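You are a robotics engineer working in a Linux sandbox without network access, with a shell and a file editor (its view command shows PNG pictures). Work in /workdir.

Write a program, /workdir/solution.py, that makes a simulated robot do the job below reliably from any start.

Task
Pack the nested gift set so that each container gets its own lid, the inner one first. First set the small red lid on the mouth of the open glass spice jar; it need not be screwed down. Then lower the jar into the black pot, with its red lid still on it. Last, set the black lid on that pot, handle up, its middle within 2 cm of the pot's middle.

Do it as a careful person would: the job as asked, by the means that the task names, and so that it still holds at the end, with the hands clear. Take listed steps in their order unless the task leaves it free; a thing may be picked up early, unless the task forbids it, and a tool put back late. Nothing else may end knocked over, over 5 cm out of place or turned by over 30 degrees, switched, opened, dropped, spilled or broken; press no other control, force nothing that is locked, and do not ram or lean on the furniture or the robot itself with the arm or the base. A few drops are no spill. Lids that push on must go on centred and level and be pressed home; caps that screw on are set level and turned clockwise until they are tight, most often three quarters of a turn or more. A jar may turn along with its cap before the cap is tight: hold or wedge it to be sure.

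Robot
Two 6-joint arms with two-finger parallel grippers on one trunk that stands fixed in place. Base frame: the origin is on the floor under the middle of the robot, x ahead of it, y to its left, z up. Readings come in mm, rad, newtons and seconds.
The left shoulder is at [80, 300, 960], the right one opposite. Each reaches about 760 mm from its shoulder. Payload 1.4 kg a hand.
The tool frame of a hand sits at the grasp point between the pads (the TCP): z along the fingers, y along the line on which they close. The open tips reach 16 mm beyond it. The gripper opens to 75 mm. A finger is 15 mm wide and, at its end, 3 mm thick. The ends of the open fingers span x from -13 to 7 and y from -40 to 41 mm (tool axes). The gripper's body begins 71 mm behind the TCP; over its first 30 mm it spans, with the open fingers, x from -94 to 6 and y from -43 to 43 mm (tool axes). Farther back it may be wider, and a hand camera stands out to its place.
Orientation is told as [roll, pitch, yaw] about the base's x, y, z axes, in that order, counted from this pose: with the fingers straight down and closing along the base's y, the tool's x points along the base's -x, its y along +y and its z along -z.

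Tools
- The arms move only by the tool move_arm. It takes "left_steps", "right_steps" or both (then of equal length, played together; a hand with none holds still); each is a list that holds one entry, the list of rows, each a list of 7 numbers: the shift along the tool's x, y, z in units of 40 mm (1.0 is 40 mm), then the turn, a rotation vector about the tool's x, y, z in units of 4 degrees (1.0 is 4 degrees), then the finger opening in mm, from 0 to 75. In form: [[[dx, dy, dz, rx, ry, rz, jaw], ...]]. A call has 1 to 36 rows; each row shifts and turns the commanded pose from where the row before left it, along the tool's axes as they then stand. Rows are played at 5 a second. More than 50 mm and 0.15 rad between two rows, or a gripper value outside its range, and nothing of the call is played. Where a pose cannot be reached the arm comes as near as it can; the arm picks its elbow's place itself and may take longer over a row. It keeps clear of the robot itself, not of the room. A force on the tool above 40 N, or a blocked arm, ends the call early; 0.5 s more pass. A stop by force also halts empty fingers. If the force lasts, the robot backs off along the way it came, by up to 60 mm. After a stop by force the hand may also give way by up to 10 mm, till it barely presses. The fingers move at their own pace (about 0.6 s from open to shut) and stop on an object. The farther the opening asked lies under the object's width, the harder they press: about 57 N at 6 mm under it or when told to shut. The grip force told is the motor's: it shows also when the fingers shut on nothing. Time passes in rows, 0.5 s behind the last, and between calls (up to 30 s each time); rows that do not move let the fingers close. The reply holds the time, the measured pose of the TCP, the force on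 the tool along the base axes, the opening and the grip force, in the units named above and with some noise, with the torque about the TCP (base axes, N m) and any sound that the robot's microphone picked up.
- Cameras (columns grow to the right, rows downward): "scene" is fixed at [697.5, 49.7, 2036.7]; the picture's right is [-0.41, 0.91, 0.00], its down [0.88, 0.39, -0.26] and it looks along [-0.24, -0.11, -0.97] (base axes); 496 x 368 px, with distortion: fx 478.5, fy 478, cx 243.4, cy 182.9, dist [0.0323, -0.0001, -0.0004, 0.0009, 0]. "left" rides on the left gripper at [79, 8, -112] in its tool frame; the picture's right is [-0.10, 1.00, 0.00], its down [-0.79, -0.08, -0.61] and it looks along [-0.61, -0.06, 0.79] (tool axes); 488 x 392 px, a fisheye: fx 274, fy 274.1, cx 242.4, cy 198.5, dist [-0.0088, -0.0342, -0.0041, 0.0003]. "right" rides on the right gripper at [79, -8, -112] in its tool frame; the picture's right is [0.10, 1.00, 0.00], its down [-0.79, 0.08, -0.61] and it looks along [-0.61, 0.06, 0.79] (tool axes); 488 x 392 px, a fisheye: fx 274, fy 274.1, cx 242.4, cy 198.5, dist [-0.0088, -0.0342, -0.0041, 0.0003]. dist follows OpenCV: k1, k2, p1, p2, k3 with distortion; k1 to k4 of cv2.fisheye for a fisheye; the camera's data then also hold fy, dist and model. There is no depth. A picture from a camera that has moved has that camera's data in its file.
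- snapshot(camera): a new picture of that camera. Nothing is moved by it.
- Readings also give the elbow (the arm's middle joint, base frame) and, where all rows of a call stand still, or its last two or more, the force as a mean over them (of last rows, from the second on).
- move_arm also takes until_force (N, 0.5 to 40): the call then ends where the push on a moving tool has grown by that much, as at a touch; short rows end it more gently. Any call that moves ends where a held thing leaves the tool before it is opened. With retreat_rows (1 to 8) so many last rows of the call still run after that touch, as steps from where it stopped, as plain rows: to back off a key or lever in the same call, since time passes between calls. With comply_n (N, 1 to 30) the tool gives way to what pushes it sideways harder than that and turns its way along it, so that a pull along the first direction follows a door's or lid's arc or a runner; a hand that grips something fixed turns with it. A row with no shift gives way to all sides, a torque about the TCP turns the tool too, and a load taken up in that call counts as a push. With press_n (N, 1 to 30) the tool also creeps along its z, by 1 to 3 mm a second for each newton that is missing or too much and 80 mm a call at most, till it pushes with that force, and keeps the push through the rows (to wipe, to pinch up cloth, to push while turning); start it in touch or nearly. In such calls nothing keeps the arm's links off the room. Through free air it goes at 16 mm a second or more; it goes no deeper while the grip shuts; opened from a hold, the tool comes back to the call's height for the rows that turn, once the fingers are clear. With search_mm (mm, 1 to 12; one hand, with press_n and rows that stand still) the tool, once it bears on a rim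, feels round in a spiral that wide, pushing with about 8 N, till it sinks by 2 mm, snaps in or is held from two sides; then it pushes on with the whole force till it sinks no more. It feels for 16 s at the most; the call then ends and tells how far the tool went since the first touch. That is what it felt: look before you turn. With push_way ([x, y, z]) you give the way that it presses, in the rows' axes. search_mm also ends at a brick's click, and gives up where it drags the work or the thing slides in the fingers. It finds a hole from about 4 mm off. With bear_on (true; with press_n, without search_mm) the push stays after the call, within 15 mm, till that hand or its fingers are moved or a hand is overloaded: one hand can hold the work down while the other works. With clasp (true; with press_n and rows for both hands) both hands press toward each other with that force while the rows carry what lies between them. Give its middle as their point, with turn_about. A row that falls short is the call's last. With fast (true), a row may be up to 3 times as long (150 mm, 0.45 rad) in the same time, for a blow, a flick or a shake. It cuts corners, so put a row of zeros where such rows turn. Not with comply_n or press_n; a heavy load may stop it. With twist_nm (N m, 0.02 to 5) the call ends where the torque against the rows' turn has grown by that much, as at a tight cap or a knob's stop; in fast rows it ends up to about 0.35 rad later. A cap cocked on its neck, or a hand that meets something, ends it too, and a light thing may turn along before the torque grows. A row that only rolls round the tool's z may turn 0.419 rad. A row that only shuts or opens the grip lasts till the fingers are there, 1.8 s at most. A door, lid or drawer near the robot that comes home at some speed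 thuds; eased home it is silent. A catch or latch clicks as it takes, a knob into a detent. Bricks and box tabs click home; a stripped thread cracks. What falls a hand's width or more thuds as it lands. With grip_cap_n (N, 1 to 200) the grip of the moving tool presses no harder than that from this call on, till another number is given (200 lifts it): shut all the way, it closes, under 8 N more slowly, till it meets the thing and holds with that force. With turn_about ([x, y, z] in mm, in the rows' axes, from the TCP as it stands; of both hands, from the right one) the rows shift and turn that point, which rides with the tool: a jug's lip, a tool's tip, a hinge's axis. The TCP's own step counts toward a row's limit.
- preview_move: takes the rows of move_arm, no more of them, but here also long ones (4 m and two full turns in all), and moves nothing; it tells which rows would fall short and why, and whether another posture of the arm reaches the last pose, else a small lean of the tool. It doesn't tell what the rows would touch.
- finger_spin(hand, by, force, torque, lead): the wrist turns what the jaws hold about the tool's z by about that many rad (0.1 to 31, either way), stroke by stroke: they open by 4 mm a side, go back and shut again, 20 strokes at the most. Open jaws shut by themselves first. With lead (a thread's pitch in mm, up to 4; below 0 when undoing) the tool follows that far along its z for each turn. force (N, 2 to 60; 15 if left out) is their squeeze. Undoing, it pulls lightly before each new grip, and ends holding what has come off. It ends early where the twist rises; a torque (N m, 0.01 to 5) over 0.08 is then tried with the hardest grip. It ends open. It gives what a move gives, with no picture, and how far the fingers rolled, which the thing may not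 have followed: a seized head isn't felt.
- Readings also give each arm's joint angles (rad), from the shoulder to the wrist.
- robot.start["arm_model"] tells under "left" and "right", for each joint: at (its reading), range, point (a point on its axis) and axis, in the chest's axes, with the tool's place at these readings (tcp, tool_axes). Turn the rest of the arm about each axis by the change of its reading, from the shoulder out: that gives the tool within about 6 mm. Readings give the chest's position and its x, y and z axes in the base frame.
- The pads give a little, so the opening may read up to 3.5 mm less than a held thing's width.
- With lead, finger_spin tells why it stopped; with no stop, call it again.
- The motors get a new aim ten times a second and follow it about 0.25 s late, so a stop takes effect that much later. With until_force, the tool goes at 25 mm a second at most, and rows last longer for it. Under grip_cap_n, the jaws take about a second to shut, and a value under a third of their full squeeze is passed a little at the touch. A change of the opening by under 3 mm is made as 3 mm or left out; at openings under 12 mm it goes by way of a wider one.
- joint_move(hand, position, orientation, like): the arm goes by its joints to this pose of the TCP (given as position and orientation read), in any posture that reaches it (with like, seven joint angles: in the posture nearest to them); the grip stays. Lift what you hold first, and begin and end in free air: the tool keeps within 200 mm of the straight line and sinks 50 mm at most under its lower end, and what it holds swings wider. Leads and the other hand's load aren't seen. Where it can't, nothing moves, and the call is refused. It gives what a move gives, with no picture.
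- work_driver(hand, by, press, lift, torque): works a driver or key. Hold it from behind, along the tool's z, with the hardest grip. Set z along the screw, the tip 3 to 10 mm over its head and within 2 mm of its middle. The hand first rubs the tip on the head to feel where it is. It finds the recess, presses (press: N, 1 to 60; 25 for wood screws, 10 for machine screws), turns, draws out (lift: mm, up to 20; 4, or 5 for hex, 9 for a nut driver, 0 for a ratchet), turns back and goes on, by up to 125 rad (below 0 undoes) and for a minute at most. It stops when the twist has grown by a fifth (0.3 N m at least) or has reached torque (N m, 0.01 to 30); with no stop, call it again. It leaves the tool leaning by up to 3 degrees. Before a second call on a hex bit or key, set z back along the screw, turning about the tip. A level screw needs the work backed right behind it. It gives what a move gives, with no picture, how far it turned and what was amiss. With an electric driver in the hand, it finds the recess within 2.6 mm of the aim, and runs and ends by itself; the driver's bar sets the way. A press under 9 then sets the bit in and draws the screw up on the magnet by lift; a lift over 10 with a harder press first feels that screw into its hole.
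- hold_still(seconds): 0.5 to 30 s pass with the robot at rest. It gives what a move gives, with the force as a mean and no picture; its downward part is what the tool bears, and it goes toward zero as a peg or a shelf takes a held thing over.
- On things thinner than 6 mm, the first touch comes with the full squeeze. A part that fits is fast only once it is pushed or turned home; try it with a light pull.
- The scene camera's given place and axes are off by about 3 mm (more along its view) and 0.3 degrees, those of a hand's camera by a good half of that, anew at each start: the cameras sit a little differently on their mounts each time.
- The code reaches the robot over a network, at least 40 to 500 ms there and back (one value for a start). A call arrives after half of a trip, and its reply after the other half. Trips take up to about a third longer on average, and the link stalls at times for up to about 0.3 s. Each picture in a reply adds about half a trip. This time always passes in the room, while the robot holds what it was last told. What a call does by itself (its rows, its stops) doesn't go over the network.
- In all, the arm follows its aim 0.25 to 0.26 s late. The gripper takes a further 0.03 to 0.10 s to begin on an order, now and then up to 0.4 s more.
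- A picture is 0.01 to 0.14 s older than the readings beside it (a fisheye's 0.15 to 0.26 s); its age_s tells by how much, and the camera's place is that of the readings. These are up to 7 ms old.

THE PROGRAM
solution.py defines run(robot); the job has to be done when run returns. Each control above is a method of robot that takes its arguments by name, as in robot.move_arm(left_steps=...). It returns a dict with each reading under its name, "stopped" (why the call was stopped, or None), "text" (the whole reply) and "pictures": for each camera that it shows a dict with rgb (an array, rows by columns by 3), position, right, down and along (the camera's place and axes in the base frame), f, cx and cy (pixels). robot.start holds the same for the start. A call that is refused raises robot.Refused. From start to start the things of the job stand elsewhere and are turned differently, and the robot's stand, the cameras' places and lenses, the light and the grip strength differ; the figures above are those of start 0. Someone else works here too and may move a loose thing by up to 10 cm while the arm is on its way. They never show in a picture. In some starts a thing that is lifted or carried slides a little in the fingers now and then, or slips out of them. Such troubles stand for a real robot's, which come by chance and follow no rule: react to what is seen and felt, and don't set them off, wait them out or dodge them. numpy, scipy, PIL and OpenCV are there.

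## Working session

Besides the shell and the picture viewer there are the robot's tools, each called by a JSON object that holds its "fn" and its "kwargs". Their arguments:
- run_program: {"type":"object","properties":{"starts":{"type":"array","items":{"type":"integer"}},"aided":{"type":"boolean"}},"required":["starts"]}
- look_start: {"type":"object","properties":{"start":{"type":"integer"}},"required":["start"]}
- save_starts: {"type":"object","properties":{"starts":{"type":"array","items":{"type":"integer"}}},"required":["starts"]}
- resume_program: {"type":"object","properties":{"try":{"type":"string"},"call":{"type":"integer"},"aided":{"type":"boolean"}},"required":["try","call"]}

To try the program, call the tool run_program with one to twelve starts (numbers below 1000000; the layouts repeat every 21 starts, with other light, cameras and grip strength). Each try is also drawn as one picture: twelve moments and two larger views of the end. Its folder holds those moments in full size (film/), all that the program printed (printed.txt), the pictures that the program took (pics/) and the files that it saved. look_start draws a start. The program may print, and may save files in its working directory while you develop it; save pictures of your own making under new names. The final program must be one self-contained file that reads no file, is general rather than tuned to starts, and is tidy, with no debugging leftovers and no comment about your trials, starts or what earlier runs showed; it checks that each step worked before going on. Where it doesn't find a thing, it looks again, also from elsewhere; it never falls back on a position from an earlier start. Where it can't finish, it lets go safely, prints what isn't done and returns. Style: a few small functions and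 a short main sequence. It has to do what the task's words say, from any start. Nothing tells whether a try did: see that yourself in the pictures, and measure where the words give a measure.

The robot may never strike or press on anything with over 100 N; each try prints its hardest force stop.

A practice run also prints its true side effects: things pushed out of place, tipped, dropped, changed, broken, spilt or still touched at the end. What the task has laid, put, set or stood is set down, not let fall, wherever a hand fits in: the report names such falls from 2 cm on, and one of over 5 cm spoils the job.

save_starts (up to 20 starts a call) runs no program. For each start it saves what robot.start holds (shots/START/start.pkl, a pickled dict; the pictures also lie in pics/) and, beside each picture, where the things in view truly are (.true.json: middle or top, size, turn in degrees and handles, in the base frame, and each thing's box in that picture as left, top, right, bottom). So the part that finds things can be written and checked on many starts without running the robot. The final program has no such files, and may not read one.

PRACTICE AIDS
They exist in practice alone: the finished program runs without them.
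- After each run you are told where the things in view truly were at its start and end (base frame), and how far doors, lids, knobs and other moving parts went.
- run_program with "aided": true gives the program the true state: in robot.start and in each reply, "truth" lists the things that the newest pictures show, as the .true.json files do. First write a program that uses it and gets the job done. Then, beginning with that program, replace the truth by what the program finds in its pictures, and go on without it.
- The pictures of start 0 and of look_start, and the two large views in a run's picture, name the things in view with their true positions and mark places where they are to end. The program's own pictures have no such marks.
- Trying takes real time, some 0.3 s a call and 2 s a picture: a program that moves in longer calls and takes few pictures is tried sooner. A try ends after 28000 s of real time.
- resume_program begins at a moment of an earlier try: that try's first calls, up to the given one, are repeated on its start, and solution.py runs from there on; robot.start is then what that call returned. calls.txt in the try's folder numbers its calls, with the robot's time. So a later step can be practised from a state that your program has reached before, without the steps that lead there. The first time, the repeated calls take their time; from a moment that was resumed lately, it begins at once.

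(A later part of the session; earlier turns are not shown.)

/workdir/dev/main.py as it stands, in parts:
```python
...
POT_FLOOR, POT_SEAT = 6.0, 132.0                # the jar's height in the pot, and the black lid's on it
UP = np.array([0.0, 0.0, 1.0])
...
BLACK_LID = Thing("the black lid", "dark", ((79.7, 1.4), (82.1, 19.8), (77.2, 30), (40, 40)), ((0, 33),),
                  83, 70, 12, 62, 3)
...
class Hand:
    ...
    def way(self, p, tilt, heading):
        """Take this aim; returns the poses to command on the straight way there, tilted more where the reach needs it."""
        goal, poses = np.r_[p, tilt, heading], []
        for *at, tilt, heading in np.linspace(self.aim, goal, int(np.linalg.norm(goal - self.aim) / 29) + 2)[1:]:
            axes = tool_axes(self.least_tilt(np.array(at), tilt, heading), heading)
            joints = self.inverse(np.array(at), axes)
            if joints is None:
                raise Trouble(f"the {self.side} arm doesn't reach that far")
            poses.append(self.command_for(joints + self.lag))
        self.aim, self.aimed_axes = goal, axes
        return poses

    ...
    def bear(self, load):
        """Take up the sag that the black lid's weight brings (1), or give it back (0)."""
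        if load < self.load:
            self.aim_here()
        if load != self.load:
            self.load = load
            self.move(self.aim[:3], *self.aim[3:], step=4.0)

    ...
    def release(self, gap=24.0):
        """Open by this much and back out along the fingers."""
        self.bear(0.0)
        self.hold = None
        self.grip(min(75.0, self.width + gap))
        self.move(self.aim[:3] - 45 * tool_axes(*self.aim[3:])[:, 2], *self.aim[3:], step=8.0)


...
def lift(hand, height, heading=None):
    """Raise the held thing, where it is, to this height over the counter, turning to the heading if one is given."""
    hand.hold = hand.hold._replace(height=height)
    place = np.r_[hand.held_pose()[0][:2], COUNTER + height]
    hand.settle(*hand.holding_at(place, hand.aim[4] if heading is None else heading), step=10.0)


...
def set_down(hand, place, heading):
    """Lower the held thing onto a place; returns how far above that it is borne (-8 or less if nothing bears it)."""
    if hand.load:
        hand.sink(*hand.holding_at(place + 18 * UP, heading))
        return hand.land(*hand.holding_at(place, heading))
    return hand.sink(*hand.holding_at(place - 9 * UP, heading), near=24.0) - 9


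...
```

```bash
cd /workdir && sed -n 450,900p dev/main.py
```

```text
            self.move(p, tilt, heading)

    def correct(self, gain):
        """Add a share of what friction and sag leave between the tool and its aim to the commands to come."""
        at, axes = self.pose()
        miss = np.r_[(self.aim[:3] - at) * gain, 200 * 0.3 * turn_between(axes, self.aimed_axes)]
        lag = self.lag + np.linalg.solve(self.forward(self.joints)[2], miss)
        self.lag = lag / max(1.0, np.abs(lag).max() / 0.12)

    def strained(self):
        """Whether a load makes the tool trail its command so far that the arm, at rest, may count as blocked."""
        return self.load and np.linalg.norm(self.command[0] - self.read[0]) > 54

    def ease(self, p, tilt, heading):
        """Take a load to this aim so that the joints come down to it last; their friction then shares the weight."""
        self.lag = np.array([0, -0.04, -0.04, -0.04, 0, 0])
        poses = self.way(p, tilt, heading)
        self.lag = np.zeros(6)
        self.play(poses + poses[-1:] + 2 * self.way(p, tilt, heading), 15.0)

    def settle(self, p, tilt, heading, step=12.0):
        if self.load and p[2] > CLEAR:
            return self.ease(p, tilt, heading)
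        self.move(p, tilt, heading, step)
        for _ in range(5):
            if np.linalg.norm(p - self.pose()[0]) < 3 or self.strained():
                break
            self.correct(0.6)
            self.move(p, tilt, heading, step)

    def sink(self, p, tilt, heading, step=2.0, near=6.0):
        """Go down to this aim in short, corrected steps, or till something bears the tool; returns the height left.

        The joints stick and slip, so a halt counts as a touch soon only when it comes this near to the aim."""
        start, goal, left = self.aim, np.r_[p, tilt, heading], [self.pose()[0][2] - p[2]]
        while left[-1] > step / 2 and step * len(left) < left[0] + 35 and not self.strained():
            patience = round((14 if left[-1] < near else 28) / step)
            if len(left) > max(patience, 9) and left[-1 - patience] - left[-1] < 1.5:
                break
            x, y, _, tilt, heading = start + (goal - start) * min(1, step * len(left) / left[0])
            self.correct([0.6, 0.6, 0])
            self.move([x, y, start[2] - step * len(left)], tilt, heading)
            left.append(self.pose()[0][2] - p[2])
        return left[-1]

    def land(self, p, tilt, heading):
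        """Lower a load to this aim and give back its sag, all in one go; returns the height left."""
        self.correct([0.6, 0.6, 0])
        over, drop = np.r_[p[:2], self.aim[2]], max(0, self.pose()[0][2] - p[2])
        poses = self.way(over, tilt, heading) + self.way(over - drop * UP, tilt, heading)
        self.load, self.lag = 0.0, np.zeros(6)
        self.play(poses + self.way(p, tilt, heading), 3.0)
        self.aim_here()
        return self.aim[2] - p[2]

    def bear(self, load):
        """Take up the sag that the black lid's weight brings (1), or give it back (0)."""
        if load < self.load:
            self.aim_here()
        if load != self.load:
            self.load = load
            self.move(self.aim[:3], *self.aim[3:], step=4.0)

    def grip(self, jaw, force=200.0):
        self.jaw = jaw
        self.play([self.command], 30.0, grip_cap_n=force)

    def holding_at(self, place, heading):
        """The aim at which the held thing is upright at this place."""
        return place - tool_axes(self.hold.tilt, heading) @ self.hold.offset, self.hold.tilt, heading

    def held_pose(self):
        p, R = self.pose()
        return p + R @ self.hold.offset, R @ tool_axes(self.hold.tilt, self.aim[4]).T

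    def release(self, gap=24.0):
        """Open by this much and back out along the fingers."""
        self.bear(0.0)
        self.hold = None
        self.grip(min(75.0, self.width + gap))
        self.move(self.aim[:3] - 45 * tool_axes(*self.aim[3:])[:, 2], *self.aim[3:], step=8.0)


class Cell:
    """The two hands, the cameras, where the things were last seen and how many of the goals were reached then."""

    def __init__(self, robot):
        self.robot, self.scene = robot, View(robot.start["pictures"]["scene"])
        self.left, self.right = Hand(robot, "left"), Hand(robot, "right")
        self.places, self.views, self.retries, self.reached, self.pot_home = {}, [], 0, 0, None

    def sway(self):
        """How far to turn the lookouts and the ways of approach from the usual ones when trouble comes again."""
        return (0.0, 0.0, 10.0, -7.0)[self.retries % 4]

    def look(self, *cameras):
        views = [View(self.robot.snapshot(camera=name)["pictures"][name]) for name in cameras]
        for name, view in zip(cameras, views):
            if name != "scene":
                getattr(self, name).register(view, self.scene)
        return views

    def look_at(self, thing, hand):
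        """Views of a thing that this hand is at: its own camera's for a small one, all three for a big one."""
        return self.look(hand.side) if thing.span < 50 else self.look("scene", "left", "right")

    def stand_back(self):
        """Put back whatever is still held and take both hands to their lookouts."""
        for hand, side in ((self.right, -1), (self.left, 1)):
            let_go(self, hand)
            hand.park(np.array([300, side * (300 + 10 * self.sway()), COUNTER + 256]), 38, -side * (8 + self.sway()))

    def find(self, views, thing, spots, needed, **unsure):
        """Look for a thing at these spots; True if it is at one of them."""
        scores = sum(likeness(view, thing, spots) for view in views)
        place, _, share = fit(views, thing, spots[scores.argmax()], turn(thing.tip), reaches=(4, 3, 2.5, 2.5), **unsure)
        found = scores.max() > needed and share > 0.3
        if found:
            self.places[thing] = place
        return found

    def seek(self, views, thing, spots, needed, **unsure):
        """The place of a thing that has to be at one of these spots."""
        if not self.find(views, thing, spots, needed, **unsure):
            raise Trouble(f"{thing.name} isn't to be seen")
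        return self.places[thing]

    def find_fallen(self, views, spots):
        """Look for the capped jar lying on its side; returns it as a thing that is tipped its way, or None."""
        spots = spots[sum(sample(view.red, view.project(spots)) > 0.3 for view in views) > 1]
        if len(spots):
            ways = [FALLEN_JAR._replace(tip=tuple(np.pi / 2 * ahead(a))) for a in range(0, 360, 6)]
            jar = max(ways, key=lambda way: sum(likeness(view, way, spots) for view in views).max())
            return jar if self.find(views, jar, spots, 0.7) else None

    def confirm(self, views, thing):
        """Refine a thing's place; it must be about where it was last seen."""
        place, _, share = fit(views, thing, self.places[thing], turn(thing.tip))
        if share < 0.3 or apart(place, self.places[thing]) > 12:
            raise Trouble(f"{thing.name} isn't where it was")
        self.places[thing] = place
        return place

    def room(self, p, heading, *moved):
        """The gap between a hand that reaches low to p and the tall things other than the moved ones."""
        trail = p - np.outer(np.linspace(0, 200, 11), ahead(heading))
        return min([apart(trail, self.places[thing]).min() - thing.span - 40
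                    for thing in (POT, JAR) if thing in self.places and thing not in moved], default=np.inf)


# ---------------------------------------------------------------- handling

def choose_aim(cell, hand, thing, tilt, along=None, widest=45):
    """A tilt, from the given one on, and a heading to grip a thing at: clear of the others, and along its length.

    The heading is at most widest off the arm's own; the closing fingers turn a handle the rest of the way into line."""
    place, options = cell.places[thing], []
    for offset in range(-widest, widest + 1, 5):
        heading = hand.bearing(place) + cell.sway() + offset
        needed = hand.least_tilt(place + UP * (thing.grip_height + 30), tilt, heading)
        skew = abs(offset) if along is None else abs((heading - along + 90) % 180 - 90) + 0.2 * abs(offset)
        crowding = max(0, 15 - cell.room(place, heading, thing)) * (place[2] < COUNTER + 40)
        camera = place[2] + thing.grip_height + (tool_axes(needed, heading) @ CAMERA_CORNER)[2]
        options.append((skew + 2 * crowding + (needed - tilt) + 10 * max(0, COUNTER + 15 - camera), needed, heading))
    return min(options)[1:]


def grasp(cell, hand, thing, tilt, heading, lower=0.0):
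    """Grip a thing (this much lower than usual), looking again on the way to it."""
    def aim(height):
        return cell.places[thing] + UP * height - thing.grip_depth * tool_axes(tilt, heading)[:, 2], tilt, heading

    over = thing.height + 22
    height = max(COUNTER + 160, aim(over + 25)[0][2])
    hand.travel(np.r_[(cell.places[thing] - 90 * ahead(heading))[:2], height], 35, heading)
    cell.confirm(cell.look_at(thing, hand), thing)
    hand.move(aim(over + 15)[0] - 40 * ahead(heading), tilt, heading, 20.0)
    hand.settle(*aim(over))
    cell.confirm(cell.look_at(thing, hand), thing)
    if hand.sink(*aim(thing.grip_height - lower)) > 6:
        raise Trouble(f"the fingers don't get round {thing.name}")
    hand.grip(0.0)
    if not thing.width - 4 < hand.width < thing.width + 14:
        raise Trouble(f"the fingers missed {thing.name}")


def pick(cell, hand, thing, tilt, heading, lower=0.0):
    """Grip a thing and lift it just off what it stands on."""
    grasp(cell, hand, thing, tilt, heading, lower)
    place = cell.confirm(cell.look_at(thing, hand), thing)
    p, R = hand.pose()
    hand.hold = Hold(thing, (place - p) @ R, tilt_against(np.eye(3), R), place, heading, 0.0)
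    hand.bear(float(thing is BLACK_LID))
    lift(hand, place[2] - COUNTER + LOW)
    check_hold(hand, cell.look_at(thing, hand))


def measure_hold(hand, views):
    """See how the held thing lies in the fingers now; False if it isn't seen there."""
    thing, (place, axes) = hand.hold.thing, hand.held_pose()
    spots = place - np.outer(np.arange(0, 0.45 * thing.height + 4, 2), UP)
    place = spots[sum(likeness(view, thing, spots) for view in views).argmax()]
    place, axes, share = fit(views, thing, place, axes, rise=5, lean=0.05)
    if share > 0.3:
        p, R = hand.pose()
        hand.hold = hand.hold._replace(offset=(place - p) @ R, tilt=tilt_against(axes, R))
    return share > 0.3


def check_hold(hand, views):
    if not measure_hold(hand, views) or hand.width < hand.hold.thing.width - 2.5:
        raise Trouble(f"{hand.hold.thing.name} has slipped")


def lift(hand, height, heading=None):
    """Raise the held thing, where it is, to this height over the counter, turning to the heading if one is given."""
    hand.hold = hand.hold._replace(height=height)
    place = np.r_[hand.held_pose()[0][:2], COUNTER + height]
    hand.settle(*hand.holding_at(place, hand.aim[4] if heading is None else heading), step=10.0)


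def carry(hand, place, heading):
    """Take the held thing over a place, at the height that it was lifted to."""
    hand.settle(*hand.holding_at(np.r_[place[:2], COUNTER + hand.hold.height], heading))


def set_down(hand, place, heading):
    """Lower the held thing onto a place; returns how far above that it is borne (-8 or less if nothing bears it)."""
    if hand.load:
        hand.sink(*hand.holding_at(place + 18 * UP, heading))
        return hand.land(*hand.holding_at(place, heading))
    return hand.sink(*hand.holding_at(place - 9 * UP, heading), near=24.0) - 9


def let_go(cell, hand):
    """After trouble, put down what a hand still holds (where it came from, if it is up high) and open the hand."""
    if hand.hold and hand.width > 5:
        thing, _, _, origin, heading, height = hand.hold
        measure_hold(hand, cell.look(hand.side))
        if height > origin[2] - COUNTER + LOW:
            lift(hand, height)
            carry(hand, origin, hand.bearing(origin))
            hand.settle(*hand.holding_at(origin + 2 * LOW * UP, heading))
            set_down(hand, origin, heading)
        elif hand.width > thing.width - 2.5:
            set_down(hand, np.r_[hand.held_pose()[0][:2], origin[2]], hand.aim[4])
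    if hand.jaw == 0:
        hand.release()


# ---------------------------------------------------------------- the job

def free_spot(cell, jar, heading):
    """A spot to take the jar to from this place, near enough for the right hand to reach over it at a small tilt."""
    hand = cell.right

    def cost(spot):
        way = zip(np.linspace(jar, spot, 15), np.linspace(heading, hand.bearing(spot), 15))
        crowding = max(0, min(30, cell.room(jar, heading, JAR)) - min(cell.room(*aim, JAR) for aim in way))
        crowding += max(0, 30 - cell.room(spot, hand.bearing(spot), JAR))
        crowding += 0 if cell.reached else max(0, 110 - apart(spot, cell.places[RED_LID]))
        around = cell.scene.project(spot + 50 * np.array([ahead(a) for a in range(0, 360, 20)]))
        bare = (sample(cell.scene.bare, around) * cell.scene.shows(around)).mean()
        return apart(spot, jar) + 10 * crowding - 300 * bare

    return min((np.r_[hand.pivots[0][:2], COUNTER] + 490 * ahead(a) for a in range(-30, 31, 3)), key=cost)


def fetch_jar(cell):
    """Stand the jar on a free spot within easy reach."""
    hand = cell.right
    tilt, heading = choose_aim(cell, hand, JAR, 35)
    spot = free_spot(cell, cell.places[JAR], heading)
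    pick(cell, hand, JAR, tilt, heading, lower=22 * (tilt < 63))
    carry(hand, spot, hand.bearing(spot))
    if set_down(hand, spot, hand.bearing(spot)) > 10:
        raise Trouble("the jar doesn't get down onto the counter")
    hand.release()


def raise_jar(cell, jar):
    """Take the fallen jar by its lid to a free spot and stand it up there.

    It pivots halfway up in a light pinch, with its bottom on the counter; the wrist turns it the rest of the way."""
    hand, axis = cell.right, turn(jar.tip)[:, 2]
    tilt, heading = choose_aim(cell, hand, jar, 30, np.degrees(np.arctan2(axis[1], axis[0])), widest=85)
    spot = free_spot(cell, cell.places[jar], heading)
    halfway, upright = (32, 76) if axis @ ahead(heading) > 0 else (76, 32)
    grasp(cell, hand, jar, tilt, heading)
    hand.settle(hand.aim[:3] + LOW * UP, tilt, heading, 5.0)
    heading = hand.bearing(spot)
    hand.settle(np.r_[spot[:2], hand.aim[2]], tilt, heading)
    hand.grip(0.0, 2.0)
    hand.settle(spot + 88 * UP, halfway, heading, 5.0)
    hand.grip(0.0)
    hand.settle(spot + 122 * UP, upright, heading)
    hand.sink(spot + 88 * UP, upright, heading, near=24.0)
    hand.release()


def lower_lid(cell, offset, heading):
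    """Lower the held red lid to this offset from the jar, looking at both on the way; returns how high it is borne."""
    hand = cell.right
    hand.settle(*hand.holding_at(cell.places[JAR] + offset + 48 * UP, heading))
    hand.sink(*hand.holding_at(cell.places[JAR] + offset + 24 * UP, heading))
    views = cell.look("right")
    check_hold(hand, views)
    return set_down(hand, cell.confirm(views, JAR) + offset, heading)


def cap_jar(cell):
    """Feel for the jar's rim with the red lid, then try spots around the middle till the lid sinks over the neck."""
    hand, heading = cell.right, cell.right.bearing(cell.places[JAR])
    forth, aside = ahead(heading), ahead(heading + 90)
    tilt = hand.least_tilt(cell.places[JAR] + UP * (LID_SEAT + 45), 33, heading)
    pick(cell, hand, RED_LID, *choose_aim(cell, hand, RED_LID, tilt))
    lift(hand, HIGH - 10)
    carry(hand, cell.places[JAR] - 80 * forth, heading)
    views = cell.look("right")
    check_hold(hand, views)
    cell.confirm(views, JAR)
    error = lower_lid(cell, LID_SEAT * UP - 6 * forth, heading) - LID_DEPTH
    if abs(error) > 9:
        raise Trouble("the jar's rim isn't where it was seen")
    # A jar that is seen too low lies along the camera's line of sight, so it is seen too far as well.
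    seat = LID_SEAT * UP + error * (UP - 0.6 * forth)
    for x, y in ((0, 0), (-1, 0), (1, 0), (0, 0.8), (0, -0.8), (-2, 0), (2, 0), (0, 0)):
        if abs(lower_lid(cell, seat + x * forth + y * aside, heading)) < LID_DEPTH / 2:
            return hand.release()
    raise Trouble("the red lid doesn't go on the jar")


def slide_pot(cell, goal):
    """Pinch the pot's rim at its left side and slide the pot over the counter to this place."""
    hand, pot = cell.right, cell.places[POT]
    heading = hand.bearing(pot)
    pinch = max(POT.profile)[0] * ahead(heading + 90) + UP * POT.grip_height
    tilt = max(hand.least_tilt(place + pinch + 25 * UP, 45, heading) for place in (pot, goal))
    pinch -= POT.grip_depth * tool_axes(tilt, heading)[:, 2]
    hand.jaw = 35.0
    hand.travel(pot + pinch + 60 * UP - 60 * ahead(heading), tilt, heading)
    hand.settle(pot + pinch + 25 * UP, tilt, heading)
    pot = cell.confirm(cell.look_at(POT, hand), POT)
    if hand.sink(pot + pinch, tilt, heading) > 6:
        raise Trouble("the fingers don't get round the pot's rim")
    hand.grip(0.0)
    if hand.width < POT.width - 1:
        raise Trouble("the fingers missed the pot's rim")
    hand.move(hand.aim[:3] + goal - pot, tilt, heading, 3.0)
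    hand.release()


def draw_pot(cell):
    """Bring the pot near enough for the hand to reach down into it."""
    hand, pot = cell.right, cell.places[POT]
    if cell.pot_home is None:
        cell.pot_home = pot
    slide_pot(cell, pot - (hand.distance(pot) - 568) * ahead(hand.bearing(pot)))


def return_pot(cell):
    """Push the pot back to just short of where it stood."""
    pot = cell.places[POT]
    slide_pot(cell, cell.pot_home + 15 * (pot - cell.pot_home) / apart(pot, cell.pot_home))


def pack_jar(cell):
    """Stand the jar in the pot, beyond its middle, so that the rim stays clear of the fingers and of the camera."""
    hand, heading = cell.right, cell.right.bearing(cell.places[POT])
    inside = 18 * ahead(heading) + UP * POT_FLOOR
    tilt = hand.least_tilt(cell.places[POT] + inside + UP * (JAR.grip_height + 6) - 6 * ahead(heading), 33, heading)
    pick(cell, hand, JAR, *choose_aim(cell, hand, JAR, tilt))
    lift(hand, HIGH)
    carry(hand, cell.places[POT] - 25 * ahead(heading), heading)
    *others, own = cell.look_at(POT, hand)
    check_hold(hand, [own])
    floor = cell.confirm(others, POT) + inside
    if hand.sink(*hand.holding_at(floor + 25 * UP, heading), step=4.0) > 10 or set_down(hand, floor, heading) > 14:
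        raise Trouble("the jar doesn't get down into the pot")
    hand.release(14.0)


def cover_pot(cell):
    """Take the black lid by its handle and set it on the pot."""
    hand, pot = cell.left, cell.places[POT]
    heading, along = hand.bearing(pot), handle_heading(cell.views, cell.places[BLACK_LID])
    tilt = hand.least_tilt(pot + UP * (POT_SEAT + BLACK_LID.grip_height + 25), 35, heading)
    pick(cell, hand, BLACK_LID, *choose_aim(cell, hand, BLACK_LID, tilt, along))
    for _ in range(4):
        with suppress(Stalled):
            lift(hand, HIGH + 10, hand.bearing(hand.held_pose()[0]))
            carry(hand, pot, heading)
            views = cell.look_at(BLACK_LID, hand)
            check_hold(hand, views)
            cell.confirm(views, POT)
            if abs(set_down(hand, pot + UP * POT_SEAT, heading)) > 15:
                break
            return hand.release()
    raise Trouble("the black lid doesn't get down onto the pot")


def next_step(cell):
    """Survey the counter; returns the step that is due, or None when the job is done."""
    views = cell.views = cell.look("scene", "left", "right")
    cell.scene, cell.places = views[0], {}
    pot = cell.seek(views, POT, GRID, 1.0)
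    outside = GRID[apart(GRID, pot) > 90]
    if cell.reached >= 2 and not cell.find(views, BLACK_LID, GRID[apart(GRID, pot) > 140], 1.2):
        cover = cell.seek(views, BLACK_LID, GRID[apart(GRID, pot) < 60] + UP * POT_SEAT, 0.5, rise=10, lean=0.15)
        return None if apart(cover, pot) < 12 and abs(cover[2] - COUNTER - POT_SEAT) < 8 else cover_pot
    if cell.reached and (fallen := cell.find_fallen(views, outside + FALLEN_JAR.height * UP)):
        return lambda cell: raise_jar(cell, fallen)
    lid = cell.seek(views, RED_LID, np.r_[outside, GRID + UP * (LID_SEAT + 2)], 0.6, rise=5)
    above_seat = lid[2] - COUNTER - LID_SEAT
    if apart(lid, pot) < 75:
        if abs(above_seat - POT_FLOOR) > 9:
            raise Trouble("the jar doesn't stand in the pot with its lid on")
        cell.reached = 2
        cell.seek(views, BLACK_LID, GRID[apart(GRID, pot) > 140], 1.2)
        return return_pot if cell.pot_home is not None and apart(pot, cell.pot_home) > 36 else cover_pot
    jar = cell.seek(views[1:], JAR, outside[(apart(outside, lid) < 30) == (above_seat > -40)], 0.25)
    cell.reached = int(abs(above_seat) < 5)
    if above_seat < 5 and cell.right.distance(jar) > (560 if cell.reached else 525):
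        return fetch_jar
    if not cell.reached:
        return cap_jar
    return draw_pot if cell.right.distance(pot) > 595 else pack_jar


def run(robot):
    cell = Cell(robot)
    for steps_left in range(19, -1, -1):
        try:
            cell.stand_back()
            step = next_step(cell)
            if step is None:
                return
            if not steps_left or cell.retries > 7:
                break
            step(cell)
            cell.retries = 0
        except (Trouble, robot.Refused) as trouble:
            print(f"Trouble: {trouble}.")
            cell.retries += 1
    print("Not done:", ", ".join(GOALS[cell.reached:]))
```

```bash
cd /workdir && grep -v "ask \[" runs/050_start56/notes.txt | cut -c1-190 | sed -n 1,75p; cat runs/050_start56/printed.txt | head -20; grep -h "land " runs/050_*/notes.txt | awk '{print $NF}' | tr '\n' ' '
```

```text
[3]   park right [ 1.6  1.4 -0.2] [ 0.  -0.3  0.1]
[6]   park left [ 1.  -1.4  1.2] [ 0.  -0.5 -0.3]
[9]   look left  [-8.4  3.   8.8] [-0.1 -4.3  0.6]
[9]   look right  [-1.3  3.3 -3.4] [ 0.4  1.8 -0.6]
[9]   fit the pot 3 [513.4 -55.7 914. ] moved [ 3.4 -0.7  0. ] lean [ 0. -0.] q 0.63 | err [-1.6  3.3  0. ] tilt 0
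[9]   find the pot True [59 92 78] next 1.19
[9]   fit the black lid 3 [648.7 265.6 913.8] moved [-1.3  0.6 -0.2] lean [0. 0.] q 0.98 | err [-3.3  1.6 -0.2] tilt 0
[9]   find the black lid True [99 95 66] next 0.88
[9] == cover_pot
[9]   aim the black lid [ 59.9 -43.4] bearing -3.35 (59.921875, np.int64(138)) 131.00
[15]   look left  [ -6.4   1.6 -12. ] [-0.2  0.4  0.1]
[15]   look right  [-0.4 -0.8 -0.6] [ 0.1 -0.1 -0. ]
[15]   fit the black lid 3 [648.9 266.1 913.6] moved [ 0.2  0.5 -0.3] lean [0. 0.] q 0.98 | err [-3.1  2.1 -0.4] tilt 0
[18]   settle left [ 647.   267.9 1007.1] [ 59.9 -43.4] miss [1.2 0.3 2.7] [-0.2 -0.1 -0.1] tilt 59.92 lag [ -0.2  12.9 -20.5   5.8   1.5  -1.2] 
[21]   look left  [-0.8 -0.8  0.7] [-0. -0.  0.]
[21]   look right  [-0.3 -0.4 -0.4] [ 0.1 -0.1 -0. ]
[21]   fit the black lid 3 [649.3 266.1 913.8] moved [0.4 0.  0.2] lean [0. 0.] q 0.88 | err [-2.7  2.2 -0.2] tilt 0
[34]   sink left [647.4 267.9 977.3] [ 59.9 -43.4] miss [0.8 0.6 0.9] [ 0.1 -0.1  0.1] tilt 59.92 lag [  1.7  -4.3  11.1 -10.    1.   -2.4] 0.94
[35]   grip left 0.00 -> 11.60
[38]   look left MISS [0. 0. 0.] [0. 0. 0.]
[38]   look right  [-0.3 -0.4 -0.4] [ 0. -0. -0.]
[38]   fit the black lid 3 [649.7 267.3 913.9] moved [0.5 1.1 0.1] lean [0. 0.] q 0.84 | err [-3.3  2.3 -0.1] tilt 0
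[41]   settle left [648.3 266.8 993.5] [ 60.  -43.4] miss [-1.5  0.4 -1.2] [-0.   0.7  0. ] tilt 60.00 lag [ 1.5  1.6 -6.9 -1.9  0.9 -1.5] 
[44]   look left  [-1.  -0.  -1.2] [0.  0.2 0.1]
[44]   look right  [-0.  -0.2 -0.3] [ 0. -0.  0.]
[44]   fit the black lid 3 [647.4 268.  921.4] moved [ 0.8  1.9 -4.1] lean [-2.2 -5.3] q 0.75 | err [-4.  -0.2 -5.8] tilt 1
[44]   hold [54.1  0.4 33.5] -> [59.6  2.4 36. ] 60.00 -> 61.39 w 11.60
[45]   settle left [ 644.2  265.8 1156.6] [61.4 -3.1] miss [-4.4  2.3 -0.6] [-0.   0.9 -0.1] tilt 68.09 lag [0. 0. 0. 0. 0. 0.] 
[46]   settle left [ 509.6  -55.7 1156.6] [ 61.4 -38.1] miss [-2.2  2.3 -4.5] [0.5 0.5 0.1] tilt 65.41 lag [0. 0. 0. 0. 0. 0.] 
[49]   look left MISS [0. 0. 0.] [0. 0. 0.]
[49]   look right  [-0.  -0.1 -0.2] [-0. -0. -0.]
[49]   fit the black lid 3 [ 516.2  -54.2 1070.2] moved [ 1.8  1.8 -6.6] lean [ -9.3 -10.3] q 0.32 | err [ -4.4  -4.5 -16.8] tilt 4
[49]   hold [59.6  2.4 36. ] -> [70.8  4.9 41.7] 61.39 -> 63.78 w 11.60
[49]   fit the pot 3 [513.6 -55.2 914. ] moved [ 0.2  0.6 -0. ] lean [0. 0.] q 0.68 | err [-1.4  3.8 -0. ] tilt 0
[52]   sink left [ 505.6  -55.8 1146. ] [ 63.8 -38.1] miss [ 2.1 -0.4 -4.7] [ 0.5  0.6 -0.2] tilt 64.15 lag [  4.3  -1.7  12.  -20.8   4.7   3.2] -4.67
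[53]   land left [ 505.6  -55.8 1128. ] [ 63.8 -38.1] miss [  0.1   0.2 -15.7] [0. 0. 0.] tilt 61.80 lag [0. 0. 0. 0. 0. 0.] -15.69
[53] TROUBLE the black lid doesn't get down onto the pot
[53]   park right [ 1.6  1.4 -0.2] [ 0.  -0.3  0.1]
[53] == let_go left
[54]   look left MISS [0. 0. 0.] [0. 0. 0.]
[54]   fit the black lid 1 [ 508.6  -55.1 1041.7] moved [-2.9 -1.5 11.5] lean [-1.1 -3.3] q 0.47 | err [-5.1  0.9 -5.4] tilt 1
[54]   hold [70.8  4.9 41.7] -> [61.3  1.9 35. ] 63.78 -> 62.93 w 11.60
[60]   settle left [ 504.8  -54.6 1157.5] [ 62.9 -38.1] miss [ -4.2   4.3 -26.9] [3.9 4.9 0.1] tilt 65.05 lag [   0.7   40.5 -120.    48.3   -0.4    0.7] 
[67]   settle left [ 646.3  265.5 1157.5] [62.9 -3.2] miss [ -7.  -0. -29.] [0.5 6.6 0.1] tilt 68.85 lag [  -0.7   42.5 -120.    47.7   -1.1   -0.3] 
[73]   settle left [ 646.   268.1 1016.5] [ 62.9 -43.4] miss [-0.7 -0.3 -3.1] [0.2 1.5 0.3] tilt 62.93 lag [  5.3 -16.9 -92.2  -7.9 -31.1   2.3] 
[93]   sink left [646.  268.1 975.5] [ 62.9 -43.4] miss [ 0.1 -0.3 18.1] [-0.  -0.9 -0.4] tilt 62.93 lag [ -0.5 -29.9 -72.5  -7.9 -30.9  -7. ] 18.13
[94]   grip left 35.60 -> 35.50
[98]   park left [-3.3 -1.3 -0.7] [0.1 0.6 0. ]
[101]   look left  [2.9 1.9 2.3] [ 0.1 -0.6 -0.2]
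[101]   look right  [0.2 0.2 0.4] [-0. -0. -0.]
[101]   fit the pot 3 [513.8 -55.5 914. ] moved [ 3.8 -0.5 -0. ] lean [ 0. -0.] q 0.77 | err [-1.2  3.5 -0. ] tilt 0
[101]   find the pot True [59 94 78] next 1.18
[101]   fit the black lid 3 [652.1 261.1 913.8] moved [ 2.1  1.1 -0.2] lean [0. 0.] q 1.00 | err [-2.9  2.1 -0.2] tilt 0
[101]   find the black lid True [99 94 68] next 0.76
[101] == cover_pot
[101]   aim the black lid [ 62.5 -38.8] bearing -3.77 (62.5, np.int64(141)) 136.00
[107]   look left  [-0.5 -0.1 -1.6] [-0.2  0.4  0.2]
[107]   look right  [0.  0.  0.1] [ 0.  0. -0.]
[107]   fit the black lid 3 [652.3 261.3 913.5] moved [ 0.2  0.2 -0.3] lean [0. 0.] q 1.00 | err [-2.7  2.3 -0.5] tilt 0
[111]   settle left [ 650.2  263.  1006.9] [ 62.5 -38.8] miss [0.  0.4 2.7] [-0.1 -0.2 -0.1] tilt 62.50 lag [ 5.2  9.8 -8.9 -5.1  5.7  1.5] 
[114]   look left  [ 0.4 -0.   1.3] [ 0.  -0.1  0. ]
[114]   look right  [-0.1 -0.2 -0. ] [ 0. -0. -0.]
[114]   fit the black lid 3 [652.3 261.  913.7] moved [ 0.  -0.3  0.2] lean [0. 0.] q 0.89 | err [-2.7  2.  -0.3] tilt 0
[131]   sink left [650.2 262.6 977.1] [ 62.5 -38.8] miss [ 0.2 -1.   0.6] [-0.  -0.2 -0. ] tilt 62.50 lag [  2.5  11.3 -15.4  11.2  -5.5   2.7] 0.58
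[132]   grip left 0.00 -> 11.60
[135]   look left MISS [0. 0. 0.] [0. 0. 0.]
[135]   look right  [-0.1 -0.2 -0. ] [ 0.  -0.1  0. ]
[135]   fit the black lid 3 [651.8 261.7 913.7] moved [-0.5  0.7  0. ] lean [0. 0.] q 0.87 | err [-3.2  2.7 -0.3] tilt 0
[138]   settle left [651.4 262.9 993.4] [ 62.7 -38.8] miss [-1.7 -0.9 -1.1] [ 0.   1.  -0.1] tilt 62.66 lag [  1.9  15.3 -29.5  13.9  -6.1   2.9] 
[141]   look left MISS [0. 0. 0.] [0. 0. 0.]
[141]   look right  [ 0.  -0.1 -0.1] [ 0. -0.  0.]
[141]   fit the black lid 3 [648.4 263.1 922.1] moved [-1.1  1.5  1.5] lean [-3.5 -5.2] q 0.74 | err [-6.7  0.9 -6.1] tilt 1
[141]   hold [56.2  0.4 30.2] -> [62.7  0.9 31.6] 62.66 -> 62.36 w 11.60
[142]   settle left [ 649.5  262.2 1157.2] [62.4 -3.6] miss [-6.6  2.3  5.2] [ 0.2 -0.   0.2] tilt 69.27 lag [0. 0. 0. 0. 0. 0.] 
[143]   settle left [ 514.1  -56.9 1157.2] [ 62.4 -38.1] miss [-3.9  2.9  3.4] [0.2 0.2 0.2] tilt 66.24 lag [0. 0. 0. 0. 0. 0.] 
Trouble: the black lid doesn't get down onto the pot.
5.64 2.22 -0.87 -0.25 -0.25 4.22 0.38 0.64 1.89 1.45 -15.69 -11.98 -0.83 1.29 
```

```bash
cd /workdir && cp dev/main.py dev/main_v9.py && python - <<'E'
p='dev/main.py'
s=open(p).read()
def rep(a,b):
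    global s
    assert s.count(a)==1,(a,s.count(a))
    s=s.replace(a,b)
rep('"""Take this aim; returns the poses to command on the straight way there, tilted more where the reach needs it."""',
    '"""Take this aim; returns the poses to command on the straight way there, tilted as the reach needs it."""')
rep('''    hand.bear(float(thing is BLACK_LID))
    lift(hand, place''','''    lift(hand, place''')
rep('''    hand.hold = hand.hold._replace(height=height)
    place =''','''    hand.hold = hand.hold._replace(height=height)
    hand.bear(float(hand.hold.thing is BLACK_LID))
    place =''')
rep('''            if abs(set_down(hand, pot + UP * POT_SEAT, heading)) > 15:
                break
            return hand.release()
''','''            if not -22 < set_down(hand, pot + UP * POT_SEAT, heading) < 15:
                break
            return hand.release()
''')
rep('''"""Lower the held thing onto a place; returns how far above that it is borne (-8 or less if nothing bears it)."""''',
    '''"""Lower the held thing onto a place; returns how far above that it is borne (well under 0 if nothing bears it)."""''')
open(p,'w').write(s)
E
awk 'length>120 {print FILENAME": "FNR": "$0}' dev/main.py; python -m pyflakes dev/main.py; cat dev/rec.py | head -120; cat runs/050_start74/printed.txt runs/050_start0/printed.txt runs/050_start215/printed.txt | grep -v "^\[" | head -30
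```

```text
import pickle, traceback, time
LOG, NOTES, TRUTH = [], [], {}
np.set_printoptions(precision=1, suppress=True, linewidth=200)
class _N(dict):
    def __missing__(self, k): return "lid"
TN = _N({RED_LID: "lid", JAR: "paprika jar", POT: "black pot", BLACK_LID: "black pot lid"})
class Recorder:
    def __init__(self, robot):
        self._r = robot; self.start = robot.start; self.Refused = robot.Refused
        TRUTH.update({t["name"]: t for t in robot.start.get("truth", [])})
        if len(robot.start.get("pictures", {})) < 3:
            self.start = {**robot.start, "pictures": {c: robot.snapshot(camera=c)["pictures"][c] for c in ("scene", "left", "right")}}
        LOG.append(("start", self.start))
    def __getattr__(self, name):
        f = getattr(self._r, name)
        def call(**kw):
            rep = f(**kw)
            LOG.append(("snap" if name == "snapshot" else name, rep))
            TRUTH.update({t["name"]: dict(t, _call=len(LOG) - 1) for t in rep.get("truth", [])})
            for s in ("left", "right"):
                if name == "move_arm" and s + "_steps" in kw and kw[s + "_steps"][0][-1][6] == 0 and rep[s + "_gripper_force"] < 2: note("RELAXED", s, rep[s + "_gripper_width"], rep[s + "_gripper_force"])
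            if rep.get("stopped") or "out of reach" in rep.get("text", ""): note("STOP", rep["stopped"], rep["text"][:300].replace("\n", " | "))
            return rep
        return call
def note(*a):
    NOTES.append(f"[{len(LOG)-1}] " + " ".join(f"{x:.2f}" if isinstance(x, float) else str(x) for x in a))
def tplace(thing):
    t = TRUTH.get(TN[thing])
    return None if t is None else np.array(t["centre"])
def wrap(owner, name, after=None, before=None):
    f = owner[name] if isinstance(owner, dict) else getattr(owner, name)
    def g(*a, **k):
        if before: before(*a, **k)
        r = f(*a, **k)
        if after: after(r, *a, **k)
        return r
    g.__name__ = name
    owner.__setitem__(name, g) if isinstance(owner, dict) else setattr(owner, name, g)
G = globals(); FITS = []
def _fit(r, views, thing, place, axes=np.eye(3), **k):
    t = tplace(thing) if TRUTH.get(TN[thing], {}).get('_call', -9) >= len(LOG) - 3 else None
    FITS.append((len(LOG) - 1, thing.name, [(v.call, v.p, v.R) for v in views], place, axes, k, r, TRUTH.get(TN[thing])))
    note("  fit", thing.name, len(views), r[0], "moved", r[0] - place, "lean", np.degrees(r[1][:2, 2]), "q", r[2], *(["| err", r[0] + r[1][:, 2] * {RED_LID: 9, JAR: 50, POT: 69, BLACK_LID: 35}.get(thing, 0) - t, "tilt", TRUTH[TN[thing]]["tilt"]] if t is not None else []))
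wrap(G, "fit", _fit)
wrap(View, "__init__", lambda r, v, pic: setattr(v, "call", len(LOG) - 1))
_lk = {}
def _like(r, view, thing, spots): _lk.setdefault(thing, []).append(r)
wrap(G, "likeness", _like)
def _find(r, cell, views, thing, spots, needed, **k):
    s = np.array(_lk.pop(thing)); t = s.sum(0); i = t.argmax(); far = np.linalg.norm(spots - spots[i], axis=1) > 45
    note("  find", thing.name, r, (s[:, i] * 100).astype(int), "next", float(t[far].max()) if far.any() else 0)
wrap(Cell, "find", _find, lambda *a, **k: _lk.clear())
def _reg0(h, view, scene): h._p0 = h.pose(); h._b0 = h.bias
wrap(Hand, "register", lambda r, h, v, s: note("  look", h.side, "MISS" if h.bias is h._b0 else "", h.pose()[0] - h._p0[0], np.degrees(turn_between(h._p0[1], h.pose()[1]))), _reg0)
def _st(tag):
    return lambda r, h, p, *a, **k: note(" ", tag, h.side, np.array(p), np.array(a[:2]), "miss", h.pose()[0] - p, np.degrees(turn_between(h.aimed_axes, h.pose()[1])), "tilt", float(np.degrees(np.arccos(-h.aimed_axes[2, 2]))), "lag", h.lag * 1000, "" if r is None else float(r))
wrap(Hand, "settle", _st("settle")); wrap(Hand, "sink", _st("sink")); wrap(Hand, "land", _st("land"))
wrap(Hand, "grip", lambda r, h, j, *a: note("  grip", h.side, float(j), "->", h.width))
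wrap(G, "measure_hold", lambda r, h, *a: note("  hold", h._h0.offset, "->", h.hold.offset, float(h._h0.tilt), "->", float(h.hold.tilt), "w", h.width), lambda h, *a: setattr(h, "_h0", h.hold))
wrap(G, "choose_aim", lambda r, c, h, th, *a, **k: note("  aim", th.name, np.array(r), "bearing", float(h.bearing(c.places[th])), a, TRUTH.get(TN[th], {}).get("yaw")))
for _n in ("fetch_jar", "raise_jar", "cap_jar", "draw_pot", "return_pot", "pack_jar", "cover_pot", "next_step"):
    wrap(G, _n, before=lambda *a, _n=_n: note("==", _n))
wrap(G, "let_go", before=lambda c, h: h.jaw == 0 and note("== let_go", h.side))
wrap(Trouble, "__init__", before=lambda s, *a: note("TROUBLE", *a))
_run = run
def run(robot):
    t0 = time.process_time()
    try:
        _run(Recorder(robot))
    except Exception:
        note(traceback.format_exc()); raise
    finally:
        note("cpu", time.process_time() - t0)
        pickle.dump((LOG, FITS), open("log.pkl", "wb"))
        open("notes.txt", "w").write("\n".join(NOTES) + "\n")
wrap(Hand, "park", lambda r, h, *a: note("  park", h.side, h.command[0] - h.read[0], np.degrees(turn_between(h.read[1], h.command[1]))))
Trouble: the black lid has slipped.
Trouble: the black lid isn't where it was.
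Trouble: the black lid isn't where it was.
Trouble: the black lid isn't where it was.
python3.13: No module named pyflakes
```

```bash
cd /workdir && for s in 74 0 215; do echo "=== $s"; grep -v "ask \[" runs/050_start$s/notes.txt | cut -c1-190 | grep -B7 -A1 TROUBLE; done
```

```text
=== 74
[49]   hold [57.7  0.3 27.5] -> [55.4 -0.3 26.2] 67.58 -> 67.05 w 11.50
[50]   settle left [ 690.7  265.  1148.2] [67.  -3.2] miss [-3.7  0.2  1.3] [0.1 0.7 0.1] tilt 76.01 lag [0. 0. 0. 0. 0. 0.] 
[51]   settle left [ 470.9  -51.8 1148.2] [ 67.  -40.6] miss [-2.2  1.4  2.6] [ 0.4  0.1 -0.2] tilt 67.05 lag [0. 0. 0. 0. 0. 0.] 
[54]   look left MISS [0. 0. 0.] [0. 0. 0.]
[54]   look right  [ 0.  -0.1 -0. ] [-0. -0. -0.]
[54]   fit the black lid 3 [ 476.4  -49.6 1086.5] moved [6.1 2.3 5. ] lean [ 1.6 -2.4] q 0.28 | err [ 3.4 -8.1  2.5] tilt 2
[54]   hold [55.4 -0.3 26.2] -> [55.4 -0.3 26.2] 67.05 -> 67.05 w 11.50
[54] TROUBLE the black lid has slipped
[54]   park right [1.  0.1 1.1] [-0.1 -0.5  0.3]
=== 0
[80]   look right  [-0.1  0.1  0. ] [-0. -0. -0.]
[80]   fit the black lid 3 [ 603.7  -11.4 1054.3] moved [ 0.1 -0.3 -0.1] lean [0. 0.] q 0.64 | err [ 3.7 -8.3  4.3] tilt 3
[89]   sink left [ 601.3  -10.  1117.3] [ 70.1 -29.8] miss [0.6 0.2 0.8] [0.4 0.4 0.2] tilt 70.06 lag [  1.6 -28.1  66.5 -49.9   5.6   2.6] 0.77
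[90]   grip left 0.00 -> 11.60
[93]   look left MISS [0. 0. 0.] [0. 0. 0.]
[93]   look right  [0.  0.  0.1] [-0. -0. -0.]
[93]   fit the black lid 3 [ 598.8  -11.7 1054. ] moved [-5.  -0.4 -0.3] lean [-0.  0.] q 0.26 | err [-0.3 -7.7  4. ] tilt 3
[93] TROUBLE the black lid isn't where it was
[93]   park right [-0.  -0.2  1.3] [-0.  -0.7 -0. ]
--
[114]   look right  [-0.1  0.   0.1] [-0. -0. -0.]
[114]   fit the black lid 3 [ 603.   -12.1 1054.4] moved [-0.  -0.3 -0.2] lean [0. 0.] q 0.58 | err [ 4.  -8.1  4.4] tilt 3
[122]   sink left [ 600.6  -10.7 1117.4] [ 70.1 -29.9] miss [ 0.3  0.1 -0.4] [ 0.   0.2 -0.1] tilt 70.06 lag [ -3.1 -34.3  88.2 -67.2  -4.9  -1. ] -0.39
[123]   grip left 0.00 -> 11.60
[126]   look left MISS [0. 0. 0.] [0. 0. 0.]
[126]   look right  [0.1 0.  0.1] [-0. -0. -0.]
[126]   fit the black lid 3 [ 598.3  -10.6 1054.1] moved [-4.7  1.5 -0.3] lean [-0.1  0. ] q 0.24 | err [-0.7 -7.6  4.1] tilt 3
[126] TROUBLE the black lid isn't where it was
[129]   park right [-0.7  1.4 -3.6] [0.6 0.7 0.5]
=== 215
[15]   look left  [1.2 1.7 1.9] [0.2 0.4 0.4]
[15]   look right  [-0.1 -0.3  0. ] [ 0. -0.  0.]
[15]   fit the black lid 3 [666.8 269.4 913.9] moved [-0.6 -0.  -0. ] lean [-0.  0.] q 0.85 | err [-1.3 -0.6 -0.1] tilt 0
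[18]   settle left [ 664.4  269.9 1007.7] [ 53.  -12.9] miss [-0.6  1.4  2.4] [ 0.1 -0.4 -0.1] tilt 53.05 lag [ 2.5  4.8 -1.  -1.3  2.1  2.1] 
[21]   look left  [ 2.1  0.2 -0.1] [ 0.   0.1 -0.1]
[21]   look right  [ 0.  -0.1 -0. ] [ 0. -0. -0.]
[21]   fit the black lid 3 [673.5 274.8 913.9] moved [6.7 5.4 0. ] lean [0. 0.] q 0.15 | err [56.5 40.8 -0.1] tilt 0
[21] TROUBLE the black lid isn't where it was
[21]   park right [ 0.6 -0.1  0.8] [ 0.2 -0.5  0.3]
```

```bash
cd /workdir && grep -v "ask \[" runs/050_start0/notes.txt | cut -c1-190 | grep -E "fit|find|land|TROUBLE|==|hold|grip" | sed -n 8,70p
```

```text
[40]   grip left 0.00 -> 11.60
[43]   fit the black lid 3 [572.  266.3 914.3] moved [-0.5 -1.6  0.1] lean [0. 0.] q 0.90 | err [ 3.  -6.7  0.3] tilt 0
[49]   fit the black lid 3 [566.9 267.  914.7] moved [ 2.7  2.3 -0.2] lean [ 1.1 -3.1] q 0.84 | err [ 1.5 -7.9 -3.4] tilt 3
[49]   hold [56.5 -2.9 27.4] -> [57.6  0.1 30.1] 66.37 -> 66.08 w 11.60
[54]   fit the black lid 3 [ 603.9   -9.4 1086.1] moved [ 3.4 -0.7  4.3] lean [-3.1  2. ] q 0.76 | err [ 3.  -7.2  2. ] tilt 3
[54]   hold [57.6  0.1 30.1] -> [58.1  1.2 33.7] 66.08 -> 65.07 w 11.60
[54]   fit the pot 3 [603.2  -7.4 913.7] moved [ 2.3  1.8 -0.2] lean [0. 0.] q 0.68 | err [ 7.2 -7.4 -0.3] tilt 0
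[60]   land left [ 595.    -7.2 1112.8] [ 65.1 -29.8] miss [ 1.9 -2.   5.6] [0. 0. 0.] tilt 66.18 lag [0. 0. 0. 0. 0. 0.] 5.64
[61]   grip left 35.60 -> 35.60
[68]   fit the pot 3 [599.   -9.  914.1] moved [-1.  -4.   0.1] lean [-0.  0.] q 0.65 | err [ 3.  -9.   0.1] tilt 0
[68]   find the pot True [56 59 60] next 0.88
[68]   fit the black lid 3 [ 816.1 -256.6  914.1] moved [6.1 8.4 0.1] lean [0. 0.] q 0.24 | err [ 216.1 -253.6 -135.9] tilt 3
[68]   find the black lid False [ 1 41 16] next 0.60
[68]   fit the black lid 3 [ 604.1  -11.  1054.3] moved [-0.9 -6.   8.3] lean [-1.5  0.8] q 0.92 | err [ 3.1 -7.5  4.3] tilt 3
[68]   find the black lid True [89 26 45] next 1.00
[68] == cover_pot
[74]   fit the black lid 3 [ 603.7  -11.  1054.4] moved [-0.4 -0.   0.1] lean [-0.  0.] q 0.89 | err [ 3.7 -8.   4.4] tilt 3
[80]   fit the black lid 3 [ 603.7  -11.4 1054.3] moved [ 0.1 -0.3 -0.1] lean [0. 0.] q 0.64 | err [ 3.7 -8.3  4.3] tilt 3
[90]   grip left 0.00 -> 11.60
[93]   fit the black lid 3 [ 598.8  -11.7 1054. ] moved [-5.  -0.4 -0.3] lean [-0.  0.] q 0.26 | err [-0.3 -7.7  4. ] tilt 3
[93] TROUBLE the black lid isn't where it was
[93] == let_go left
[94]   grip left 35.60 -> 35.60
[101]   fit the pot 3 [599.8  -8.5 914. ] moved [-0.2 -3.5  0. ] lean [-0.  0.] q 0.68 | err [ 3.7 -8.4  0. ] tilt 0
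[101]   find the pot True [55 57 60] next 0.85
[101]   fit the black lid 3 [ 741.6 -281.8  914. ] moved [ 1.6  3.2 -0. ] lean [ 0. -0.] q 0.19 | err [ 142.6 -277.8 -136. ] tilt 3
[101]   find the black lid False [16 26 18] next 0.56
[101]   fit the black lid 3 [ 603.5  -12.1 1054.5] moved [-1.5 -2.1  8.5] lean [-1.4  1. ] q 0.85 | err [ 3.7 -7.5  4.5] tilt 3
[101]   find the black lid True [84 29 48] next 1.00
[101] == cover_pot
[107]   fit the black lid 3 [ 603.1  -11.8 1054.5] moved [-0.4  0.3 -0. ] lean [-0.  0.] q 0.85 | err [ 4.  -7.8  4.5] tilt 3
[114]   fit the black lid 3 [ 603.   -12.1 1054.4] moved [-0.  -0.3 -0.2] lean [0. 0.] q 0.58 | err [ 4.  -8.1  4.4] tilt 3
[123]   grip left 0.00 -> 11.60
[126]   fit the black lid 3 [ 598.3  -10.6 1054.1] moved [-4.7  1.5 -0.3] lean [-0.1  0. ] q 0.24 | err [-0.7 -7.6  4.1] tilt 3
[126] TROUBLE the black lid isn't where it was
[129] == let_go left
[130]   grip left 35.60 -> 35.60
[137]   fit the pot 3 [600.5  -9.1 914. ] moved [ 0.5 -4.1  0. ] lean [0. 0.] q 0.74 | err [ 4.5 -9.1  0. ] tilt 0
[137]   find the pot True [56 70 68] next 0.88
[137]   fit the black lid 3 [694.  108.9 914. ] moved [ 4.   3.9 -0. ] lean [0. 0.] q 0.13 | err [  95.   111.9 -136. ] tilt 3
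[137]   find the black lid False [27 24 26] next 0.59
[137]   fit the black lid 3 [ 603.8  -11.3 1051.4] moved [-1.2 -1.3  5.4] lean [-1.9  2.1] q 0.91 | err [ 3.7 -7.   1.3] tilt 3
[137]   find the black lid True [84 57 54] next 1.15
```

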